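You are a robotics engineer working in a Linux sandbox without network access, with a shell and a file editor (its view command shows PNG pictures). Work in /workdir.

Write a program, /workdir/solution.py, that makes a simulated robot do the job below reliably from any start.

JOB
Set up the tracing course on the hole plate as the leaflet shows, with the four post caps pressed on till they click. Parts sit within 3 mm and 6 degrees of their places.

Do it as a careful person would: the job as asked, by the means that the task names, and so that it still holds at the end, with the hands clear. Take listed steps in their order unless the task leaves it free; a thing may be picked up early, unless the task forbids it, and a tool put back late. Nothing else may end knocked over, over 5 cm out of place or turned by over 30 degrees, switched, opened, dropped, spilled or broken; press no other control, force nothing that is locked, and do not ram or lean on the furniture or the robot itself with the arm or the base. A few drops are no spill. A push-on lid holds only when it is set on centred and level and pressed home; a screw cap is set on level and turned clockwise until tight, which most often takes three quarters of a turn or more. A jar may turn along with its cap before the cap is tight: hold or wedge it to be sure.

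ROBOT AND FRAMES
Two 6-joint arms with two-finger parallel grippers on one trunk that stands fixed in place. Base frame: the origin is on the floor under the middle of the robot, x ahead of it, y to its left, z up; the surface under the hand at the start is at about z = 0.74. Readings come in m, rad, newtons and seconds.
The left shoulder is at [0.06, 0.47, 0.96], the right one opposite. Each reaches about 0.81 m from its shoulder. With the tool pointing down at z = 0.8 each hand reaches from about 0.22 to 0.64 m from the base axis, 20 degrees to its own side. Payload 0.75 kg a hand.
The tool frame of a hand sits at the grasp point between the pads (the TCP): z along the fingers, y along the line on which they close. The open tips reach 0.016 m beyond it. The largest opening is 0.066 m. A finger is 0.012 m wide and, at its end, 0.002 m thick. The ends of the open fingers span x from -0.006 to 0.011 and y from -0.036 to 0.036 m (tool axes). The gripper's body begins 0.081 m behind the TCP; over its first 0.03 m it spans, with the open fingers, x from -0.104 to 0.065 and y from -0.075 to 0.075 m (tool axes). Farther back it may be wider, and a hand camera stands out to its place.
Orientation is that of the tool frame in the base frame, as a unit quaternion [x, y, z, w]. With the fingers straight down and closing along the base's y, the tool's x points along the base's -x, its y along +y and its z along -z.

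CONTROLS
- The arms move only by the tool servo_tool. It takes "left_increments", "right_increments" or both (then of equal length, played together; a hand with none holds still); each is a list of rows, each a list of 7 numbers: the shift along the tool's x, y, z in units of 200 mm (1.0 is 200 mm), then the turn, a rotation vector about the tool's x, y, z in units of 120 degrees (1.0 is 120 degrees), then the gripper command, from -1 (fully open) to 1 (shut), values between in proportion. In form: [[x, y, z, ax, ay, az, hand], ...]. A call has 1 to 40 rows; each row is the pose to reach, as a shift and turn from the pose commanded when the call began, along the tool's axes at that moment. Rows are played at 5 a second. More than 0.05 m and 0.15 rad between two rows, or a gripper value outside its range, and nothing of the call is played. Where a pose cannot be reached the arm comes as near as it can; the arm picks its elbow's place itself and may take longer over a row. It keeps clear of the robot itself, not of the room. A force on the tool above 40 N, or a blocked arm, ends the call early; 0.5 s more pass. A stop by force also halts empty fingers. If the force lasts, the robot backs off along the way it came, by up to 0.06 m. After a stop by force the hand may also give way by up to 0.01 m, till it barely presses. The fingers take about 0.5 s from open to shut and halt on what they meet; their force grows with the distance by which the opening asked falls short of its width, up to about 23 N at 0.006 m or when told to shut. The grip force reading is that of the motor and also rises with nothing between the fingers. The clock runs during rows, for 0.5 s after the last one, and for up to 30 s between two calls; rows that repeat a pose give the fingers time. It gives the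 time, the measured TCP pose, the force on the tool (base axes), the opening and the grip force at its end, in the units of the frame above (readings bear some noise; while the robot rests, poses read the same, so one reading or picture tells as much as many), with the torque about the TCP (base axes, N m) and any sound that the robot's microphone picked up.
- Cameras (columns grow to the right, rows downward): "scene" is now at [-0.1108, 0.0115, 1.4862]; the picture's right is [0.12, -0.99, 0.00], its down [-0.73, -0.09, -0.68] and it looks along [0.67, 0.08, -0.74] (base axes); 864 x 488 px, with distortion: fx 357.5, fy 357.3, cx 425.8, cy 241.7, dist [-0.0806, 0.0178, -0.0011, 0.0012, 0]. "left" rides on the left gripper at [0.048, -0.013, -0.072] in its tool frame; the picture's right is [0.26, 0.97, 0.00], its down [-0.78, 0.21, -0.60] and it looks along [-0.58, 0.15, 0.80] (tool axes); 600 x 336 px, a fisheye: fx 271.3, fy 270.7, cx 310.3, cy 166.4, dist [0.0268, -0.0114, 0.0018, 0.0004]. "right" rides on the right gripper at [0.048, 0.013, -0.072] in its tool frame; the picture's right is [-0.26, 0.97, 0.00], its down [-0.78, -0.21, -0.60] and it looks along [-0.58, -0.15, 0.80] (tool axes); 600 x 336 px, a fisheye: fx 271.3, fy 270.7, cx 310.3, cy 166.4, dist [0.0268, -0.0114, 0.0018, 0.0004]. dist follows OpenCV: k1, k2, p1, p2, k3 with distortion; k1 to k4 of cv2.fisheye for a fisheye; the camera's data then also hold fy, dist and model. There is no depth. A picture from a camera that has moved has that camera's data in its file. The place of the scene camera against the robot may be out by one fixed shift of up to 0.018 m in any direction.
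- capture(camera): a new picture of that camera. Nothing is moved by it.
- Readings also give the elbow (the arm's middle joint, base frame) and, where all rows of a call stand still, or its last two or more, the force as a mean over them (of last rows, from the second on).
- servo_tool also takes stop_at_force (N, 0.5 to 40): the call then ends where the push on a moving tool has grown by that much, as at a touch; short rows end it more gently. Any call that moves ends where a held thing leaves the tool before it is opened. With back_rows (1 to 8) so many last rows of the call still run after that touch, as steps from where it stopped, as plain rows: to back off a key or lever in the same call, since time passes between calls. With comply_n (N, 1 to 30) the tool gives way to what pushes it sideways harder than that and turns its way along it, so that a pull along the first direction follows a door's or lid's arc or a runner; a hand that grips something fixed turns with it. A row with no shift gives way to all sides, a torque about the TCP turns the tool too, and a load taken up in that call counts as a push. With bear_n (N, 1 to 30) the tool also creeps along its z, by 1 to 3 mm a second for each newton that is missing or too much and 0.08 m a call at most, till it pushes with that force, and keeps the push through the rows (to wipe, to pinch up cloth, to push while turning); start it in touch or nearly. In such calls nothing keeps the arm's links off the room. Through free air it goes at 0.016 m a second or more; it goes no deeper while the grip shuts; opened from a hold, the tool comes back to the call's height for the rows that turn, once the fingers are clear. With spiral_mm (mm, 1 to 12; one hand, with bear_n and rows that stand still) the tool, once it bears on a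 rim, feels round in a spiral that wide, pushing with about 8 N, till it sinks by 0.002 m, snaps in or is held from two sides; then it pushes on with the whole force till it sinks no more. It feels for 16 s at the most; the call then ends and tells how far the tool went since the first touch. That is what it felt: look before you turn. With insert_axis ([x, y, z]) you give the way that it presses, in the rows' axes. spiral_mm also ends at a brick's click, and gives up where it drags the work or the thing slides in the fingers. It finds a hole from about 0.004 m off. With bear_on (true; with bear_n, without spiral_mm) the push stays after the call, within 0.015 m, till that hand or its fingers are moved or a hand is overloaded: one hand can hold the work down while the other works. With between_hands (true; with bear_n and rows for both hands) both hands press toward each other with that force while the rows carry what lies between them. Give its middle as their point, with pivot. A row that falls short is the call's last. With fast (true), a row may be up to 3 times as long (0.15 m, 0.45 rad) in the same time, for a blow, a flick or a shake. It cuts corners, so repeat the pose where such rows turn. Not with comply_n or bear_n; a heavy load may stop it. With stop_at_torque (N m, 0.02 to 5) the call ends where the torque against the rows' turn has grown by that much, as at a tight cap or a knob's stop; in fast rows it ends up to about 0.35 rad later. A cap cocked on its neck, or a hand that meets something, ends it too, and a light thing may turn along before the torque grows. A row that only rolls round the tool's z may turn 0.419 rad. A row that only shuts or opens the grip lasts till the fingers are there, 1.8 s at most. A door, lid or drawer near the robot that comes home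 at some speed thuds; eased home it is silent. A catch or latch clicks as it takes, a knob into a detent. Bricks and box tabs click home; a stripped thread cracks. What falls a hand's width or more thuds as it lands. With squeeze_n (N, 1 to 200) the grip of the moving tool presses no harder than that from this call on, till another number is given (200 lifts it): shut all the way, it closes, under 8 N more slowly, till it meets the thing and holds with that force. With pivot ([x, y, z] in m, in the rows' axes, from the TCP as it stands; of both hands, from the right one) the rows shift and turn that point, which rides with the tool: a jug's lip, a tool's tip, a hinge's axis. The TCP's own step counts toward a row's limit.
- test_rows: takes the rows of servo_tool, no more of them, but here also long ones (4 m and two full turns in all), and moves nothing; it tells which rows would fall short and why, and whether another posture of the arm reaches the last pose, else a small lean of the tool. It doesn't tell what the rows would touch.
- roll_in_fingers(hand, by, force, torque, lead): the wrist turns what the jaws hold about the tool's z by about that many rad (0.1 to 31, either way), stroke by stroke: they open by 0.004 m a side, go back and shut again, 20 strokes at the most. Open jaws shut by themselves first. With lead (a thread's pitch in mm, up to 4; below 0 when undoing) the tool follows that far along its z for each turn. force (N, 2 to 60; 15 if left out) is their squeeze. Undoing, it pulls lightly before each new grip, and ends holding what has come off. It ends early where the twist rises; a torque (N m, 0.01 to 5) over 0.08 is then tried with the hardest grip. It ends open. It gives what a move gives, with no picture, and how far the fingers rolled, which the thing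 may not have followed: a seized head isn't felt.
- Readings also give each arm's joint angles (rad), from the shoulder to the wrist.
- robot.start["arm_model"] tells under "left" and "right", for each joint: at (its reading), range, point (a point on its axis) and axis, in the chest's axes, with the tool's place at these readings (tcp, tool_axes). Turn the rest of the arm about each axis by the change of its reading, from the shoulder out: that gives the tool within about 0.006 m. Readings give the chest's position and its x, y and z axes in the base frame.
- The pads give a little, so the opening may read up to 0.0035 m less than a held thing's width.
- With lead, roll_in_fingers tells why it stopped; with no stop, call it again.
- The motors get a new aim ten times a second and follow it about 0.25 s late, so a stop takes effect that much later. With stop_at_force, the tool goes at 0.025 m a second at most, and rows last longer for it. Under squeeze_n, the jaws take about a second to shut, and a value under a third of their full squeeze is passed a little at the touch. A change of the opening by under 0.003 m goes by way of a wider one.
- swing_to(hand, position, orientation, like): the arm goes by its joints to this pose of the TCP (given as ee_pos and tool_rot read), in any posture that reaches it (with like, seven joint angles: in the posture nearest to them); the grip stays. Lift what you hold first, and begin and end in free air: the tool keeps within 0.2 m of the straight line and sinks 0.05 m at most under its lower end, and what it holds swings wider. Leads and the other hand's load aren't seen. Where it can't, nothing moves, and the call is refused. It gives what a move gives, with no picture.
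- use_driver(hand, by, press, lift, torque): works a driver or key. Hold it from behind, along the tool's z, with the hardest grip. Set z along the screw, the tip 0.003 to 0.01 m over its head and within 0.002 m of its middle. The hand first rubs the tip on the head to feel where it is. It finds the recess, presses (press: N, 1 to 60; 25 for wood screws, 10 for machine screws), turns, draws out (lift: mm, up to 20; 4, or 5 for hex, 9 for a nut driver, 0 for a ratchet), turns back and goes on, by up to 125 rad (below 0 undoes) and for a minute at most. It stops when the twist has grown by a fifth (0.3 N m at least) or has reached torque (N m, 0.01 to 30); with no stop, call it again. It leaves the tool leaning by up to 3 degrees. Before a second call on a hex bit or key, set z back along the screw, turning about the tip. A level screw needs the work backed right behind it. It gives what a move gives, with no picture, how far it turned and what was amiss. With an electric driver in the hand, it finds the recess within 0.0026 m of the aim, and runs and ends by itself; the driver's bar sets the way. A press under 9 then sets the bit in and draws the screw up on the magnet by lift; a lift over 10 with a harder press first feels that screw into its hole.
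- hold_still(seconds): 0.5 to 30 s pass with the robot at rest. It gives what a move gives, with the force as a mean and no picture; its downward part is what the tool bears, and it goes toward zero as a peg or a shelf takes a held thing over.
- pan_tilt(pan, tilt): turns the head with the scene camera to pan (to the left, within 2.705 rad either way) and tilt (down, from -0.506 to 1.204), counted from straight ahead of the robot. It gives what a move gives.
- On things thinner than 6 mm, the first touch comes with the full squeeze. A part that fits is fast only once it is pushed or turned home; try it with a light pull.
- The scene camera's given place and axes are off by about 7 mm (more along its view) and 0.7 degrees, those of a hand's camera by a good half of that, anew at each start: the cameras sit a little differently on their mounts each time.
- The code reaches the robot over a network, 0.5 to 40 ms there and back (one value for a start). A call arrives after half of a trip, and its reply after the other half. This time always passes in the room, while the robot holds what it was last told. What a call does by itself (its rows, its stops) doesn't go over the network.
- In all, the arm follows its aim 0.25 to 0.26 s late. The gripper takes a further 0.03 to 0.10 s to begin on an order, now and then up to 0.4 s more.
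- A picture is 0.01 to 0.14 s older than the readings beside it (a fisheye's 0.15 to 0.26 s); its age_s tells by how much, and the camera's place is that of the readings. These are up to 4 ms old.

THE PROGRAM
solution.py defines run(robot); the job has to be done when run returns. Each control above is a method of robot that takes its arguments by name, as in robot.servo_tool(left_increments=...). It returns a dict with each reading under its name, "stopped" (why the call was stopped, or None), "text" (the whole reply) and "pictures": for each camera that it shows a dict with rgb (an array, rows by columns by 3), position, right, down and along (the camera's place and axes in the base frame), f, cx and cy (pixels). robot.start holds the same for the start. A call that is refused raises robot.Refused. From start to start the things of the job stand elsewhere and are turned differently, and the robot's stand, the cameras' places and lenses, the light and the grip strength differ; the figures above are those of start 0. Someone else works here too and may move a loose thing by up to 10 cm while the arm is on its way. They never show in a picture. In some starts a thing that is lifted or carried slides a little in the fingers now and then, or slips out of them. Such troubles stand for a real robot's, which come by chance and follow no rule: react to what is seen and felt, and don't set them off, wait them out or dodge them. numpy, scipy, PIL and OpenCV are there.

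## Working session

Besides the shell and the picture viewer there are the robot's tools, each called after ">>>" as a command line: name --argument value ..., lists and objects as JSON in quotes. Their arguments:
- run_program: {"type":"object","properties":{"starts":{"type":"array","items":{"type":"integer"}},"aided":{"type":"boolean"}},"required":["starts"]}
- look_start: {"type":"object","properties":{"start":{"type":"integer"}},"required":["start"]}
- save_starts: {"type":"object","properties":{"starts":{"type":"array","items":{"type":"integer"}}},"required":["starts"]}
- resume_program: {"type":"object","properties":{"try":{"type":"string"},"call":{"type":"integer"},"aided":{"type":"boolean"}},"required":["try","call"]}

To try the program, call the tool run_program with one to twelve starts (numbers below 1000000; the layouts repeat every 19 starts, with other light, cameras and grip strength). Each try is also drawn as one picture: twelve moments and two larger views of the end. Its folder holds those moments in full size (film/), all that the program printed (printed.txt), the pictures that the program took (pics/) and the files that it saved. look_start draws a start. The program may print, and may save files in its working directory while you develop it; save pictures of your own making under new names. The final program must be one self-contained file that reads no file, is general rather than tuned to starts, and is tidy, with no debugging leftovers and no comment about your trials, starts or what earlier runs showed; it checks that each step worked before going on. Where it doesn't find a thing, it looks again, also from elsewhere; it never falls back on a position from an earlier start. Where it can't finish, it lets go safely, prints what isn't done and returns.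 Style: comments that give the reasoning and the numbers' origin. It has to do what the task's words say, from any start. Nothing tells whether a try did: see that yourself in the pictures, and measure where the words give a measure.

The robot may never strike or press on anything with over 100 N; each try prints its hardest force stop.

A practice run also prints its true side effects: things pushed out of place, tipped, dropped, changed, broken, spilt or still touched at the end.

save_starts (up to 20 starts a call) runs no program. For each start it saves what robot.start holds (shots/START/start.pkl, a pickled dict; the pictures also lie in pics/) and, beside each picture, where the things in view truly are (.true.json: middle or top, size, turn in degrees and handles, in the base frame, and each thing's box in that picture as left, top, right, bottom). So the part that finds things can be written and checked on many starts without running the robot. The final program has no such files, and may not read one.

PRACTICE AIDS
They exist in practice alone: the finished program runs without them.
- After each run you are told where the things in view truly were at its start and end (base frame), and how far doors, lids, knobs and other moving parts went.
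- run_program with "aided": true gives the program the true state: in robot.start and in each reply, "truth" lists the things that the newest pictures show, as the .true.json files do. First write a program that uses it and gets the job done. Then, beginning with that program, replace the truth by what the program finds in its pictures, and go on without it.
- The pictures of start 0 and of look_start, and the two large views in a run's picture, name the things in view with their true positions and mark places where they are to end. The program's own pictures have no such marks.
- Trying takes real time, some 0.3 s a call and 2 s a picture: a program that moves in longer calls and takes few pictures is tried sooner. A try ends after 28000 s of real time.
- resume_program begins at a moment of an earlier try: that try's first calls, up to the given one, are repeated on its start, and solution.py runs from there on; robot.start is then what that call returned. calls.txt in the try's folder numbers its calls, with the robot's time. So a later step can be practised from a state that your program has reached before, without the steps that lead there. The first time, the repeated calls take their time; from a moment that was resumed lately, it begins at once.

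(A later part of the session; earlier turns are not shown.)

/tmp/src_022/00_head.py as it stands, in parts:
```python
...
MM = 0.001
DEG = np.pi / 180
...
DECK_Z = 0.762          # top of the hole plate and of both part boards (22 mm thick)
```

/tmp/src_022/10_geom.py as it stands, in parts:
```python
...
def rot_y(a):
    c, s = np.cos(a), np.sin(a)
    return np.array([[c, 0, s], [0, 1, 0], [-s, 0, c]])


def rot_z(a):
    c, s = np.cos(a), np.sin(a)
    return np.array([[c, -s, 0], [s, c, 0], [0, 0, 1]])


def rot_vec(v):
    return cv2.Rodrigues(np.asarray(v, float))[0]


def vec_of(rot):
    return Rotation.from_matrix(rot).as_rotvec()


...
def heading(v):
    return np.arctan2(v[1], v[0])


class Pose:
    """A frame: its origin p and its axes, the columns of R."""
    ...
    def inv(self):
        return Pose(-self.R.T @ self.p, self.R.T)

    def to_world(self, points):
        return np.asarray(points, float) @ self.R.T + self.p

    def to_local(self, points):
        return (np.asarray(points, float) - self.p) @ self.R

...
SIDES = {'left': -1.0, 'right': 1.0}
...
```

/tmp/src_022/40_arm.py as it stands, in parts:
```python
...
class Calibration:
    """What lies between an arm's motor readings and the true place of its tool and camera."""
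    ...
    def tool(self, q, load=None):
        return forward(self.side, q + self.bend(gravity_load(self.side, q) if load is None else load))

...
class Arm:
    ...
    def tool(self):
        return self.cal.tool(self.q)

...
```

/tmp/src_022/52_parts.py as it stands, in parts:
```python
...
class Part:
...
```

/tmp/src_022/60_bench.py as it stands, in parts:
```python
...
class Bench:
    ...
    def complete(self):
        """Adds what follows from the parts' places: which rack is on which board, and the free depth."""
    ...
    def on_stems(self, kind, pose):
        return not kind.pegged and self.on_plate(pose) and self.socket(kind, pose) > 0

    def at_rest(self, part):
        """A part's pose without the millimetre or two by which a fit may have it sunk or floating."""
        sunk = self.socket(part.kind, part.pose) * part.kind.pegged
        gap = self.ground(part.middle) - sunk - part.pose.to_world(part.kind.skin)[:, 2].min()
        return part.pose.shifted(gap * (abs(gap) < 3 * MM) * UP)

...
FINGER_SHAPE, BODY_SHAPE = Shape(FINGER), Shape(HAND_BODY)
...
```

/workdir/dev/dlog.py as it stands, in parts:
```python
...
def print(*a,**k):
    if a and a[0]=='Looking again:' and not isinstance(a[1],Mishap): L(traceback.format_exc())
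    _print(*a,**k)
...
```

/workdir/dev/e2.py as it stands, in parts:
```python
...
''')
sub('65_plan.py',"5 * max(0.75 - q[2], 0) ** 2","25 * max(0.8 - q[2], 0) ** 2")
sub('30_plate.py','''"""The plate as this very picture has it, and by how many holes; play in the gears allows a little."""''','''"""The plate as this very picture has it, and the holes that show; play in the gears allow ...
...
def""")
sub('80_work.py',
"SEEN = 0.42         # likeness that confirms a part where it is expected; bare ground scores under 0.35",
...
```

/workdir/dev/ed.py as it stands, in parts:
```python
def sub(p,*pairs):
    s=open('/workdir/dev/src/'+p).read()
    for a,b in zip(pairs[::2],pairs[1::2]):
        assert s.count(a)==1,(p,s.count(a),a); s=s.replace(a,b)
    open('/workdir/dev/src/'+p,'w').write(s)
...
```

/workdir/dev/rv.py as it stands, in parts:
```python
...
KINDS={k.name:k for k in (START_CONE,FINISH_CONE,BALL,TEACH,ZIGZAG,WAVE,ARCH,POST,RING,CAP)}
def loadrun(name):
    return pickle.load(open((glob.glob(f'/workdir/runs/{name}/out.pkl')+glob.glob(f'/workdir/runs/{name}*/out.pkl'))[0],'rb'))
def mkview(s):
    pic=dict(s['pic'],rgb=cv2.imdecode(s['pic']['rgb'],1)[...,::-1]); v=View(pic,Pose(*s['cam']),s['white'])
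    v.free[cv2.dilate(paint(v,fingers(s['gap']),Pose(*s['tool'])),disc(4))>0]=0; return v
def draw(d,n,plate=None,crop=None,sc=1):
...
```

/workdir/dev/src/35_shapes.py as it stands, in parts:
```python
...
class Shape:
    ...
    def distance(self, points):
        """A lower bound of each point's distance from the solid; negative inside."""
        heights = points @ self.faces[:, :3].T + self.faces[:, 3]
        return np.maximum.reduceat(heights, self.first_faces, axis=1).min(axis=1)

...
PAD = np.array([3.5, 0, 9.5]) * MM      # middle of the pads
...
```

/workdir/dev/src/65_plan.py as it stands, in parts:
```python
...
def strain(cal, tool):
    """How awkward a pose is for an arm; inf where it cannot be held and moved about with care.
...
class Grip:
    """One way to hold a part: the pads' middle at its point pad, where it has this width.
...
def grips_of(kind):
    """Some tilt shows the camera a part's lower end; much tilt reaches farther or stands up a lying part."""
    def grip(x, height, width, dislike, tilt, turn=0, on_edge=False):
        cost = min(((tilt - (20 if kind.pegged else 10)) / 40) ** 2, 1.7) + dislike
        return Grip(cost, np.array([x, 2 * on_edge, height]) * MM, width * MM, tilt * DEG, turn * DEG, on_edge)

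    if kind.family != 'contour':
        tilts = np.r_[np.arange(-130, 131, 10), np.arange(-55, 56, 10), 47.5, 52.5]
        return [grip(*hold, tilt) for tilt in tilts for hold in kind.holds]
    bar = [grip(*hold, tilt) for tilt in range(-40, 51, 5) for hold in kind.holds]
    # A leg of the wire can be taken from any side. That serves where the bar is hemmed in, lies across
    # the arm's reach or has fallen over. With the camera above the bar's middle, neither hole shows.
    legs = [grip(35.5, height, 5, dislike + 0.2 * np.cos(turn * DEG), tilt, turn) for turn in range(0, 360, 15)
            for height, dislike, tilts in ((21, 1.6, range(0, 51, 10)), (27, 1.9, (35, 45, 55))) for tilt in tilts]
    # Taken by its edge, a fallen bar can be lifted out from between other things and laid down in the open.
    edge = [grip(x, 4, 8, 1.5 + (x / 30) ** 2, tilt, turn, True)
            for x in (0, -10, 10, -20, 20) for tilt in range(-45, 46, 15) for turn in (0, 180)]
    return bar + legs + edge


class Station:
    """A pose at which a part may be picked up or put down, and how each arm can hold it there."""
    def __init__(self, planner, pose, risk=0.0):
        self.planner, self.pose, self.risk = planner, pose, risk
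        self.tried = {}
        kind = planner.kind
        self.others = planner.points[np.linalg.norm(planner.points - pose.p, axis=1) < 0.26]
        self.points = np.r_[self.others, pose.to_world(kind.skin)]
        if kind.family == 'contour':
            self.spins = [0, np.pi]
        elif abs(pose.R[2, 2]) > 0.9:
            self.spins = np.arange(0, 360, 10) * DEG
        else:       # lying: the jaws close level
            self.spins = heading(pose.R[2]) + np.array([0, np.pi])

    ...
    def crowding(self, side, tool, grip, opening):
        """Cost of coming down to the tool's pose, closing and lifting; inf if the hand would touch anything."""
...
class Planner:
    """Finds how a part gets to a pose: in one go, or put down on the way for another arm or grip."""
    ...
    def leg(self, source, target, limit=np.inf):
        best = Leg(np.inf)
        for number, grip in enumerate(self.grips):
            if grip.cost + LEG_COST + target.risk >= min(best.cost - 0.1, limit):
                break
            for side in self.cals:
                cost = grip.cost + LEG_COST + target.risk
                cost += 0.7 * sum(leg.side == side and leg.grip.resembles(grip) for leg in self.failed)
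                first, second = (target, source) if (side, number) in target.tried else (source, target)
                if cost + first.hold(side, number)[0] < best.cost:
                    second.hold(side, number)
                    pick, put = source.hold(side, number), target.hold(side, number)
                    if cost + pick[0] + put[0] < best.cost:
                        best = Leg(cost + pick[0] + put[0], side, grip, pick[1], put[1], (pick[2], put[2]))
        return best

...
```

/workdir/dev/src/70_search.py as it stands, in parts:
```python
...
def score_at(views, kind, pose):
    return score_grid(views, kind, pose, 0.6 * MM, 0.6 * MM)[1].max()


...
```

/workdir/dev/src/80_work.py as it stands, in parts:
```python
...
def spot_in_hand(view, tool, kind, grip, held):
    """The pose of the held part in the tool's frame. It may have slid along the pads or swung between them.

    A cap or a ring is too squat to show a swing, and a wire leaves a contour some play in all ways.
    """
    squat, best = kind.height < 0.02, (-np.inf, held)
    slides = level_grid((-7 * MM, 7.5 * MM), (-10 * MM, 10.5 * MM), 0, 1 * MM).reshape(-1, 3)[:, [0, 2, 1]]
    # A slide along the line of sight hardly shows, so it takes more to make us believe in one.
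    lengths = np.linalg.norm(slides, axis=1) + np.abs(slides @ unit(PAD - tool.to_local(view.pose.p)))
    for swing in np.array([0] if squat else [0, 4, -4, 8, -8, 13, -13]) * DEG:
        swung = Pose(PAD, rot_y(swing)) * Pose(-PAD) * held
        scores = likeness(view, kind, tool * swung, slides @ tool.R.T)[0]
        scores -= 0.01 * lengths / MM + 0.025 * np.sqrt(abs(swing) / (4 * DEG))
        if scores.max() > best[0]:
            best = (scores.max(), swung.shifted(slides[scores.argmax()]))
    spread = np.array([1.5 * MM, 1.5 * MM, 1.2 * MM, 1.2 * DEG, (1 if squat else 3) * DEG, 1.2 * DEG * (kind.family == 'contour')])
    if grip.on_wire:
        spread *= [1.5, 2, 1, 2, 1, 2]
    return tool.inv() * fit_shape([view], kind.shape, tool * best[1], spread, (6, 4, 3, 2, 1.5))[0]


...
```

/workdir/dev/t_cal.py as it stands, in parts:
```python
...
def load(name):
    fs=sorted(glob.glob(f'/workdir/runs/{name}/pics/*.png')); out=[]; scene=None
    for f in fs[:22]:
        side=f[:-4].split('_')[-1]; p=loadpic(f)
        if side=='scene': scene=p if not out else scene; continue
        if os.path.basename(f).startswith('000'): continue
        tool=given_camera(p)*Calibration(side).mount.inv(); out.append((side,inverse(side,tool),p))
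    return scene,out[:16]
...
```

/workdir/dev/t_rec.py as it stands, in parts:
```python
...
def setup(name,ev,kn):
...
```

```bash
cd /workdir/dev; cat > /tmp/d.py <<'E'
import sys; sys.path.append('/workdir/dev')
from t_rec import *
d,views,b,sv,kind=setup('021_start34',3,'wave')
P=Part(kind,Pose(*pickle.load(open('/tmp/p.pkl','rb'))))
P.pose=Pose([*P.pose.p[:2],DECK_Z+0.012],rot_z(heading(P.pose.R[:,0]))@rot_vec([99*DEG*np.sign(P.pose.R[2,1]),0,0]))
b.parts+=[P]; b.complete()
pl=Planner(b,{s:Calibration(s,x) for s,x in d['cal'].items()},P); src=Station(pl,b.at_rest(P))
for g in pl.grips:
    if abs(g.width-0.008)<1e-6 and abs(g.pad[0])==0.02:
        for sp in (0,np.pi):
            t=src.pose*Pose(R=rot_z(sp))*g.pose
            if t.R[2,2]<-0.5 and min(strain(pl.cals[s],t) for s in SIDES)<np.inf:
                gap=g.width+0.009; out=[]
                for p in b.parts:
                    l=t.to_local(p.pose.to_world(p.kind.skin)); f=np.c_[l[:,0],np.abs(l[:,1])-gap/2,l[:,2]]; m=min(FINGER_SHAPE.distance(f).min(),BODY_SHAPE.distance(l).min())/MM
                    if m<4: out.append((p.kind.name[:5],round(float(m),1)))
                print((g.pad/MM).round(),round(g.tilt/DEG),t.R[:,0].round(1),[round(float(strain(pl.cals[s],t)),1) for s in SIDES],out,src.crowding('right',t,g,gap))
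E
python3 /tmp/d.py
```

```text
[20.  2.  4.] 15 [-1.  -0.1 -0.3] [inf, 0.3] [('teach', -7.7)] inf
[-20.   2.   4.] 30 [-0.9 -0.1 -0.5] [inf, 0.1] [('teach', -6.6), ('post', -2.8)] inf
[20.  2.  4.] 30 [-0.9 -0.1 -0.5] [0.2, 0.2] [('teach', -5.3), ('post', -8.5)] inf
[20.  2.  4.] -15 [1.  0.1 0.3] [inf, 0.4] [('teach', -7.7), ('post', 0.8)] inf
[-20.   2.   4.] 45 [-0.7 -0.1 -0.7] [0.7, 0.3] [('start', 3.3), ('teach', -12.3), ('post', -8.9)] inf
[20.  2.  4.] 45 [-0.7 -0.1 -0.7] [0.4, 0.4] [('start', -6.8), ('teach', -1.3), ('post', -11.5), ('wave ', 3.0)] inf
[-20.   2.   4.] -30 [0.9 0.1 0.5] [inf, 0.4] [('teach', -9.3)] inf
[20.  2.  4.] -30 [0.9 0.1 0.5] [0.3, 0.3] [('teach', -2.5), ('post', -10.7), ('wave ', 3.7)] inf
[-20.   2.   4.] -45 [0.7 0.1 0.7] [0.7, 0.3] [('start', 1.1), ('teach', -12.7), ('post', -0.5)] inf
[20.  2.  4.] -45 [0.7 0.1 0.7] [0.3, 0.3] [('teach', 0.4), ('post', -11.5), ('wave ', 0.6)] inf
```

```bash
cd /workdir/dev; cat > /tmp/e.py <<'E'
import sys; sys.path.append('/workdir/dev')
from ed import *
sub('80_work.py','''    for swing in np.array([0] if squat else [0, 4, -4, 8, -8, 13, -13]) * DEG:
        swung = Pose(PAD, rot_y(swing)) * Pose(-PAD) * held
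''','''    swings = [0] if squat else [0, 4, -4, 8, -8, 13, -13, 18, -18]
    for swing, twist in np.array(list(itertools.product(swings, [0, 5, -5] if grip.on_wire else [0]))) * DEG:
        swung = Pose(PAD, rot_y(swing)) * Pose(-PAD) * held * Pose(grip.pad, rot_z(twist)) * Pose(-grip.pad)
''','np.sqrt(abs(swing) / (4 * DEG))','np.sqrt((abs(swing) + abs(twist)) / (4 * DEG))')
E
python3 /tmp/e.py; cat > /tmp/d.py <<'E'
import sys; sys.path.append('/workdir/dev')
from rv import *
d=loadrun('022_start43'); ims=[]
for n,tilt in ((99,20),(100,20),(135,10)):
    s=d['shots'][n]; v=mkview(s); k,new,old=s['fits'][0]; tool=Pose(*s['tool']); g=Grip(0,np.array([35.5,0,21])*MM,5*MM,tilt*DEG,0,False)
    t0=time.time(); h=spot_in_hand(v,tool,KINDS[k],g,tool.inv()*Pose(*old)); dd=Pose(*old).inv()*tool*h
    print(n,(dd.p/MM).round(1),(vec_of(dd.R)/DEG).round(1),score_at([v],KINDS[k],tool*h),time.time()-t0, (h.to_world(g.pad)-PAD)/MM)
    s['fits']=[(k,((tool*h).p,(tool*h).R),old)]; ims.append(draw(d,n,None,(170,0,430,260),2))
show_grid(ims,3)
E
python3 /tmp/d.py
```

```text
99 [ 3.1 -0.  -5. ] [-0.2 -9.2  0.1] 0.6361384686994123 0.9801933765411377 [-1.149 -0.077 -0.814]
100 [ 7.4  4.5 -6.1] [  1.4 -10.3  -8.2] 0.6210228594575365 0.9499118328094482 [-3.853 -0.916 -0.421]
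135 [ 6.3 -3.8 -5.7] [ -0.6 -12.6   6.4] 0.7855784882109099 0.8959877490997314 [-2.484  0.304 -0.586]
```

View /tmp/g.png

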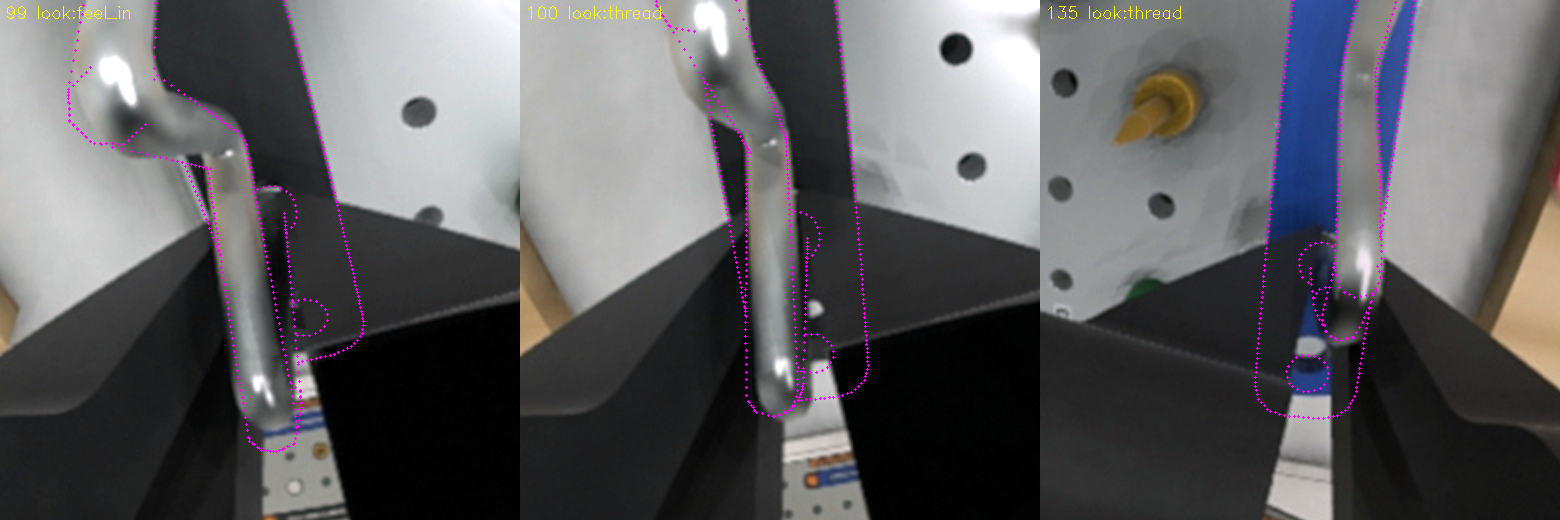

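```bash
cd /workdir/dev; cat t_plan.py; python3 - <<'E'
import sys; sys.path.append('/workdir/dev')
from ed import *
sub('65_plan.py','''                cost += 0.7 * sum(''','''                cost += 1.0 * (grip.on_wire and target.on_stems)        # a stem's tip easily swings a bar held so
                cost += 0.7 * sum(''','''        self.tried = {}
        kind = planner.kind
''','''        self.tried = {}
        kind = planner.kind
        self.on_stems = planner.bench.on_stems(kind, pose)
''','dislike + 0.2 * np.cos(turn * DEG)','dislike + 0.3 * np.cos(turn * DEG)')
E
(python3 t_plan.py 0 1 2 3 4 5 6 7 8 9 > /tmp/p1.txt 2>&1 &  python3 t_plan.py 10 11 12 13 14 15 16 17 18 > /tmp/p2.txt 2>&1; wait); cat /tmp/p1.txt /tmp/p2.txt | cut -c1-220
```

```text
from tb import *
cals={s:Calibration(s) for s in SIDES}
ONLY=True
def desc(legs):
    if legs is None: return 'NONE'
    return '>'.join('%s%d'%(l.side[0].upper(),round(l.grip.tilt/DEG))+('leg%d'%round(heading(np.cross(l.grip.pose.R[:,1],UP))/DEG) if l.grip.width<0.01 else '@%d,%d'%tuple(l.grip.pad[[0,2]]*1000) if l.grip.width>0.021 else '') for l in legs)+'(%.1f)'%(sum(l.cost-LEG_COST for l in legs))
for s in map(int,sys.argv[1:]):
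    b=truth_bench(s); free=list(b.parts); out=[]; t0=time.time()
    for st in COURSE:
        c=[p for p in free if p.kind is st.kind]
        if not c: out.append('?'); continue
        p=min(c,key=lambda p:np.linalg.norm(p.pose.p-b.plate.p)); t1=time.time(); legs=Planner(b,cals,p).route(b.place(st)); free.remove(p); p.pose=b.place(st)
        out.append("" if ONLY and legs and st.kind.family!="contour" else st.kind.name[:2]+':'+desc(legs)+('[%.0fs]'%(time.time()-t1) if time.time()-t1>5 else ''))
    print(s,'%.0fs'%(time.time()-t0),' '.join(out),flush=True)
0 29s         zi:L5@0,1(0.7) wa:L35@-10,1(1.7) ar:L5@-10,1(0.5)      
1 32s         zi:L10@-10,1(0.8) wa:L40leg165(3.8)[15s] ar:L15@-10,1(0.5)      
2 48s         zi:L30leg-165(3.3)[12s] wa:L5@0,1(0.7) ar:L5@-10,1(0.5)      
3 34s         zi:L35@-20,1(2.5)[8s] wa:L5@0,1(0.4) ar:L20leg-150(3.5)[16s]      
4 31s         zi:L5@0,1(0.8) wa:L35@-10,1(1.6) ar:L5@-10,1(0.6)      
5 33s         zi:L20leg150(4.4)[9s] wa:L5@-10,4(0.8) ar:L20leg-150(3.2)      
6 27s         zi:L20@0,4(1.5) wa:L35@-10,1(1.4) ar:L10@0,7>R10@0,7(2.8)[17s]      
7 76s ?        zi:L35@-20,1(2.4)[7s] wa:L45leg-150(4.4)[16s] ar:L10@0,7>R15@-10,7(3.0)[21s]      
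8 56s         zi:L15@0,4(1.4) wa:L30leg-150(3.0)[9s] ar:L10@0,7>R10@0,7(2.8)[25s]      
9 40s         zi:L40@-10,1(2.1)[5s] wa:L5@0,1(0.8) ar:L5@-10,1(0.5)      
10 30s         zi:L30leg165(3.2)[12s] wa:L5@0,1(0.9) ar:L20@-10,1(1.0)      
11 97s         zi:L15@0,4(1.8)[5s] wa:L45leg-150(5.5)[36s] ar:L10@0,7>R15@-10,7(3.3)[29s]      
12 30s         zi:L5@0,1(0.9) wa:L35leg135(3.9)[12s] ar:L5@-10,1(0.4)      
13 31s         zi:L45@-10,1(2.7)[7s] wa:L20@-10,1(1.1) ar:L20@-10,1(1.0)      
14 40s         zi:L10@0,1(1.1) wa:L35leg-150(3.5)[13s] ar:L10@0,7>R5@0,7(3.4)[18s]      
15 60s         zi:L10@0,1(0.8) wa:L45leg180(4.5)[23s] ar:L15@-10,1(0.5)      
16 79s         zi:L10leg-165>R5@0,7(2.9)[21s] wa:L30leg150(3.2)[9s] ar:L35leg165(3.8)[14s]      
17 61s         zi:L45leg-150(4.7)[25s] wa:L20@-10,1(1.1) ar:L20@-10,1(0.9)      
18 46s         zi:L30@-20,1(2.2)[5s] wa:L25@0,1(0.9) ar:L10@0,7>R15@0,7(2.8)[18s]      
```

```bash
cd /workdir/dev && ls && wc -l src/*.py && cat mk.sh && free -m
```

```text
base0.py
body.py
cal0.py
cal2.pkl
cal3.py
cal4.py
chk.py
col.py
con.py
devlog.py
dims.py
dlog.py
e1.py
e2.py
e3.py
e4.py
e4b.py
e5.py
e6.py
ed.py
exp_j.py
exp_k.py
fing.py
fing2.py
fing3.py
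fr0.py
fr1.py
geo.py
geo2.py
kin_an.py
leaf.py
lib.py
mk.sh
mock.py
mos.py
pnp0.pkl
pnp0.py
reach.py
rv.py
sh.py
show.py
sight2.pkl
sight6.pkl
src
st.py
stiff.py
surv.py
t_asm.py
t_board.py
t_body.py
t_c.py
t_cal.py
t_cal2.py
t_ct.py
t_edge.py
t_find.py
t_ih.py
t_in.py
t_j.py
t_l2.py
t_l3.py
t_like.py
t_mem.py
t_mv.py
t_n.py
t_n2.py
t_obs.py
t_plan.py
t_plate.py
t_post.py
t_rec.py
t_s2.py
t_show.py
t_sv.py
t_sv2.py
t_sv3.py
t_w2.py
t_wall.py
t_why.py
t_z.py
tb.py
truth.py
x0.py
x1.py
x2.py
x3.py
    19 src/00_head.py
   125 src/10_geom.py
   114 src/20_view.py
   175 src/30_plate.py
   130 src/35_shapes.py
   291 src/40_arm.py
    33 src/45_calib.py
   102 src/52_parts.py
    75 src/55_fit.py
   126 src/60_bench.py
   213 src/65_plan.py
   222 src/70_search.py
   498 src/80_work.py
    84 src/90_run.py
  2207 total
#!/bin/bash
cd /workdir/dev; cat src/*.py "$@" > ../solution.py; python3 -c "exec(compile(open('/workdir/solution.py').read().replace(\"open('log.txt','w')\",'None'),'s','exec'))"
               total        used        free      shared  buff/cache   available
Mem:            3987         338        3576          13         301        3648
Swap:              0           0           0
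```

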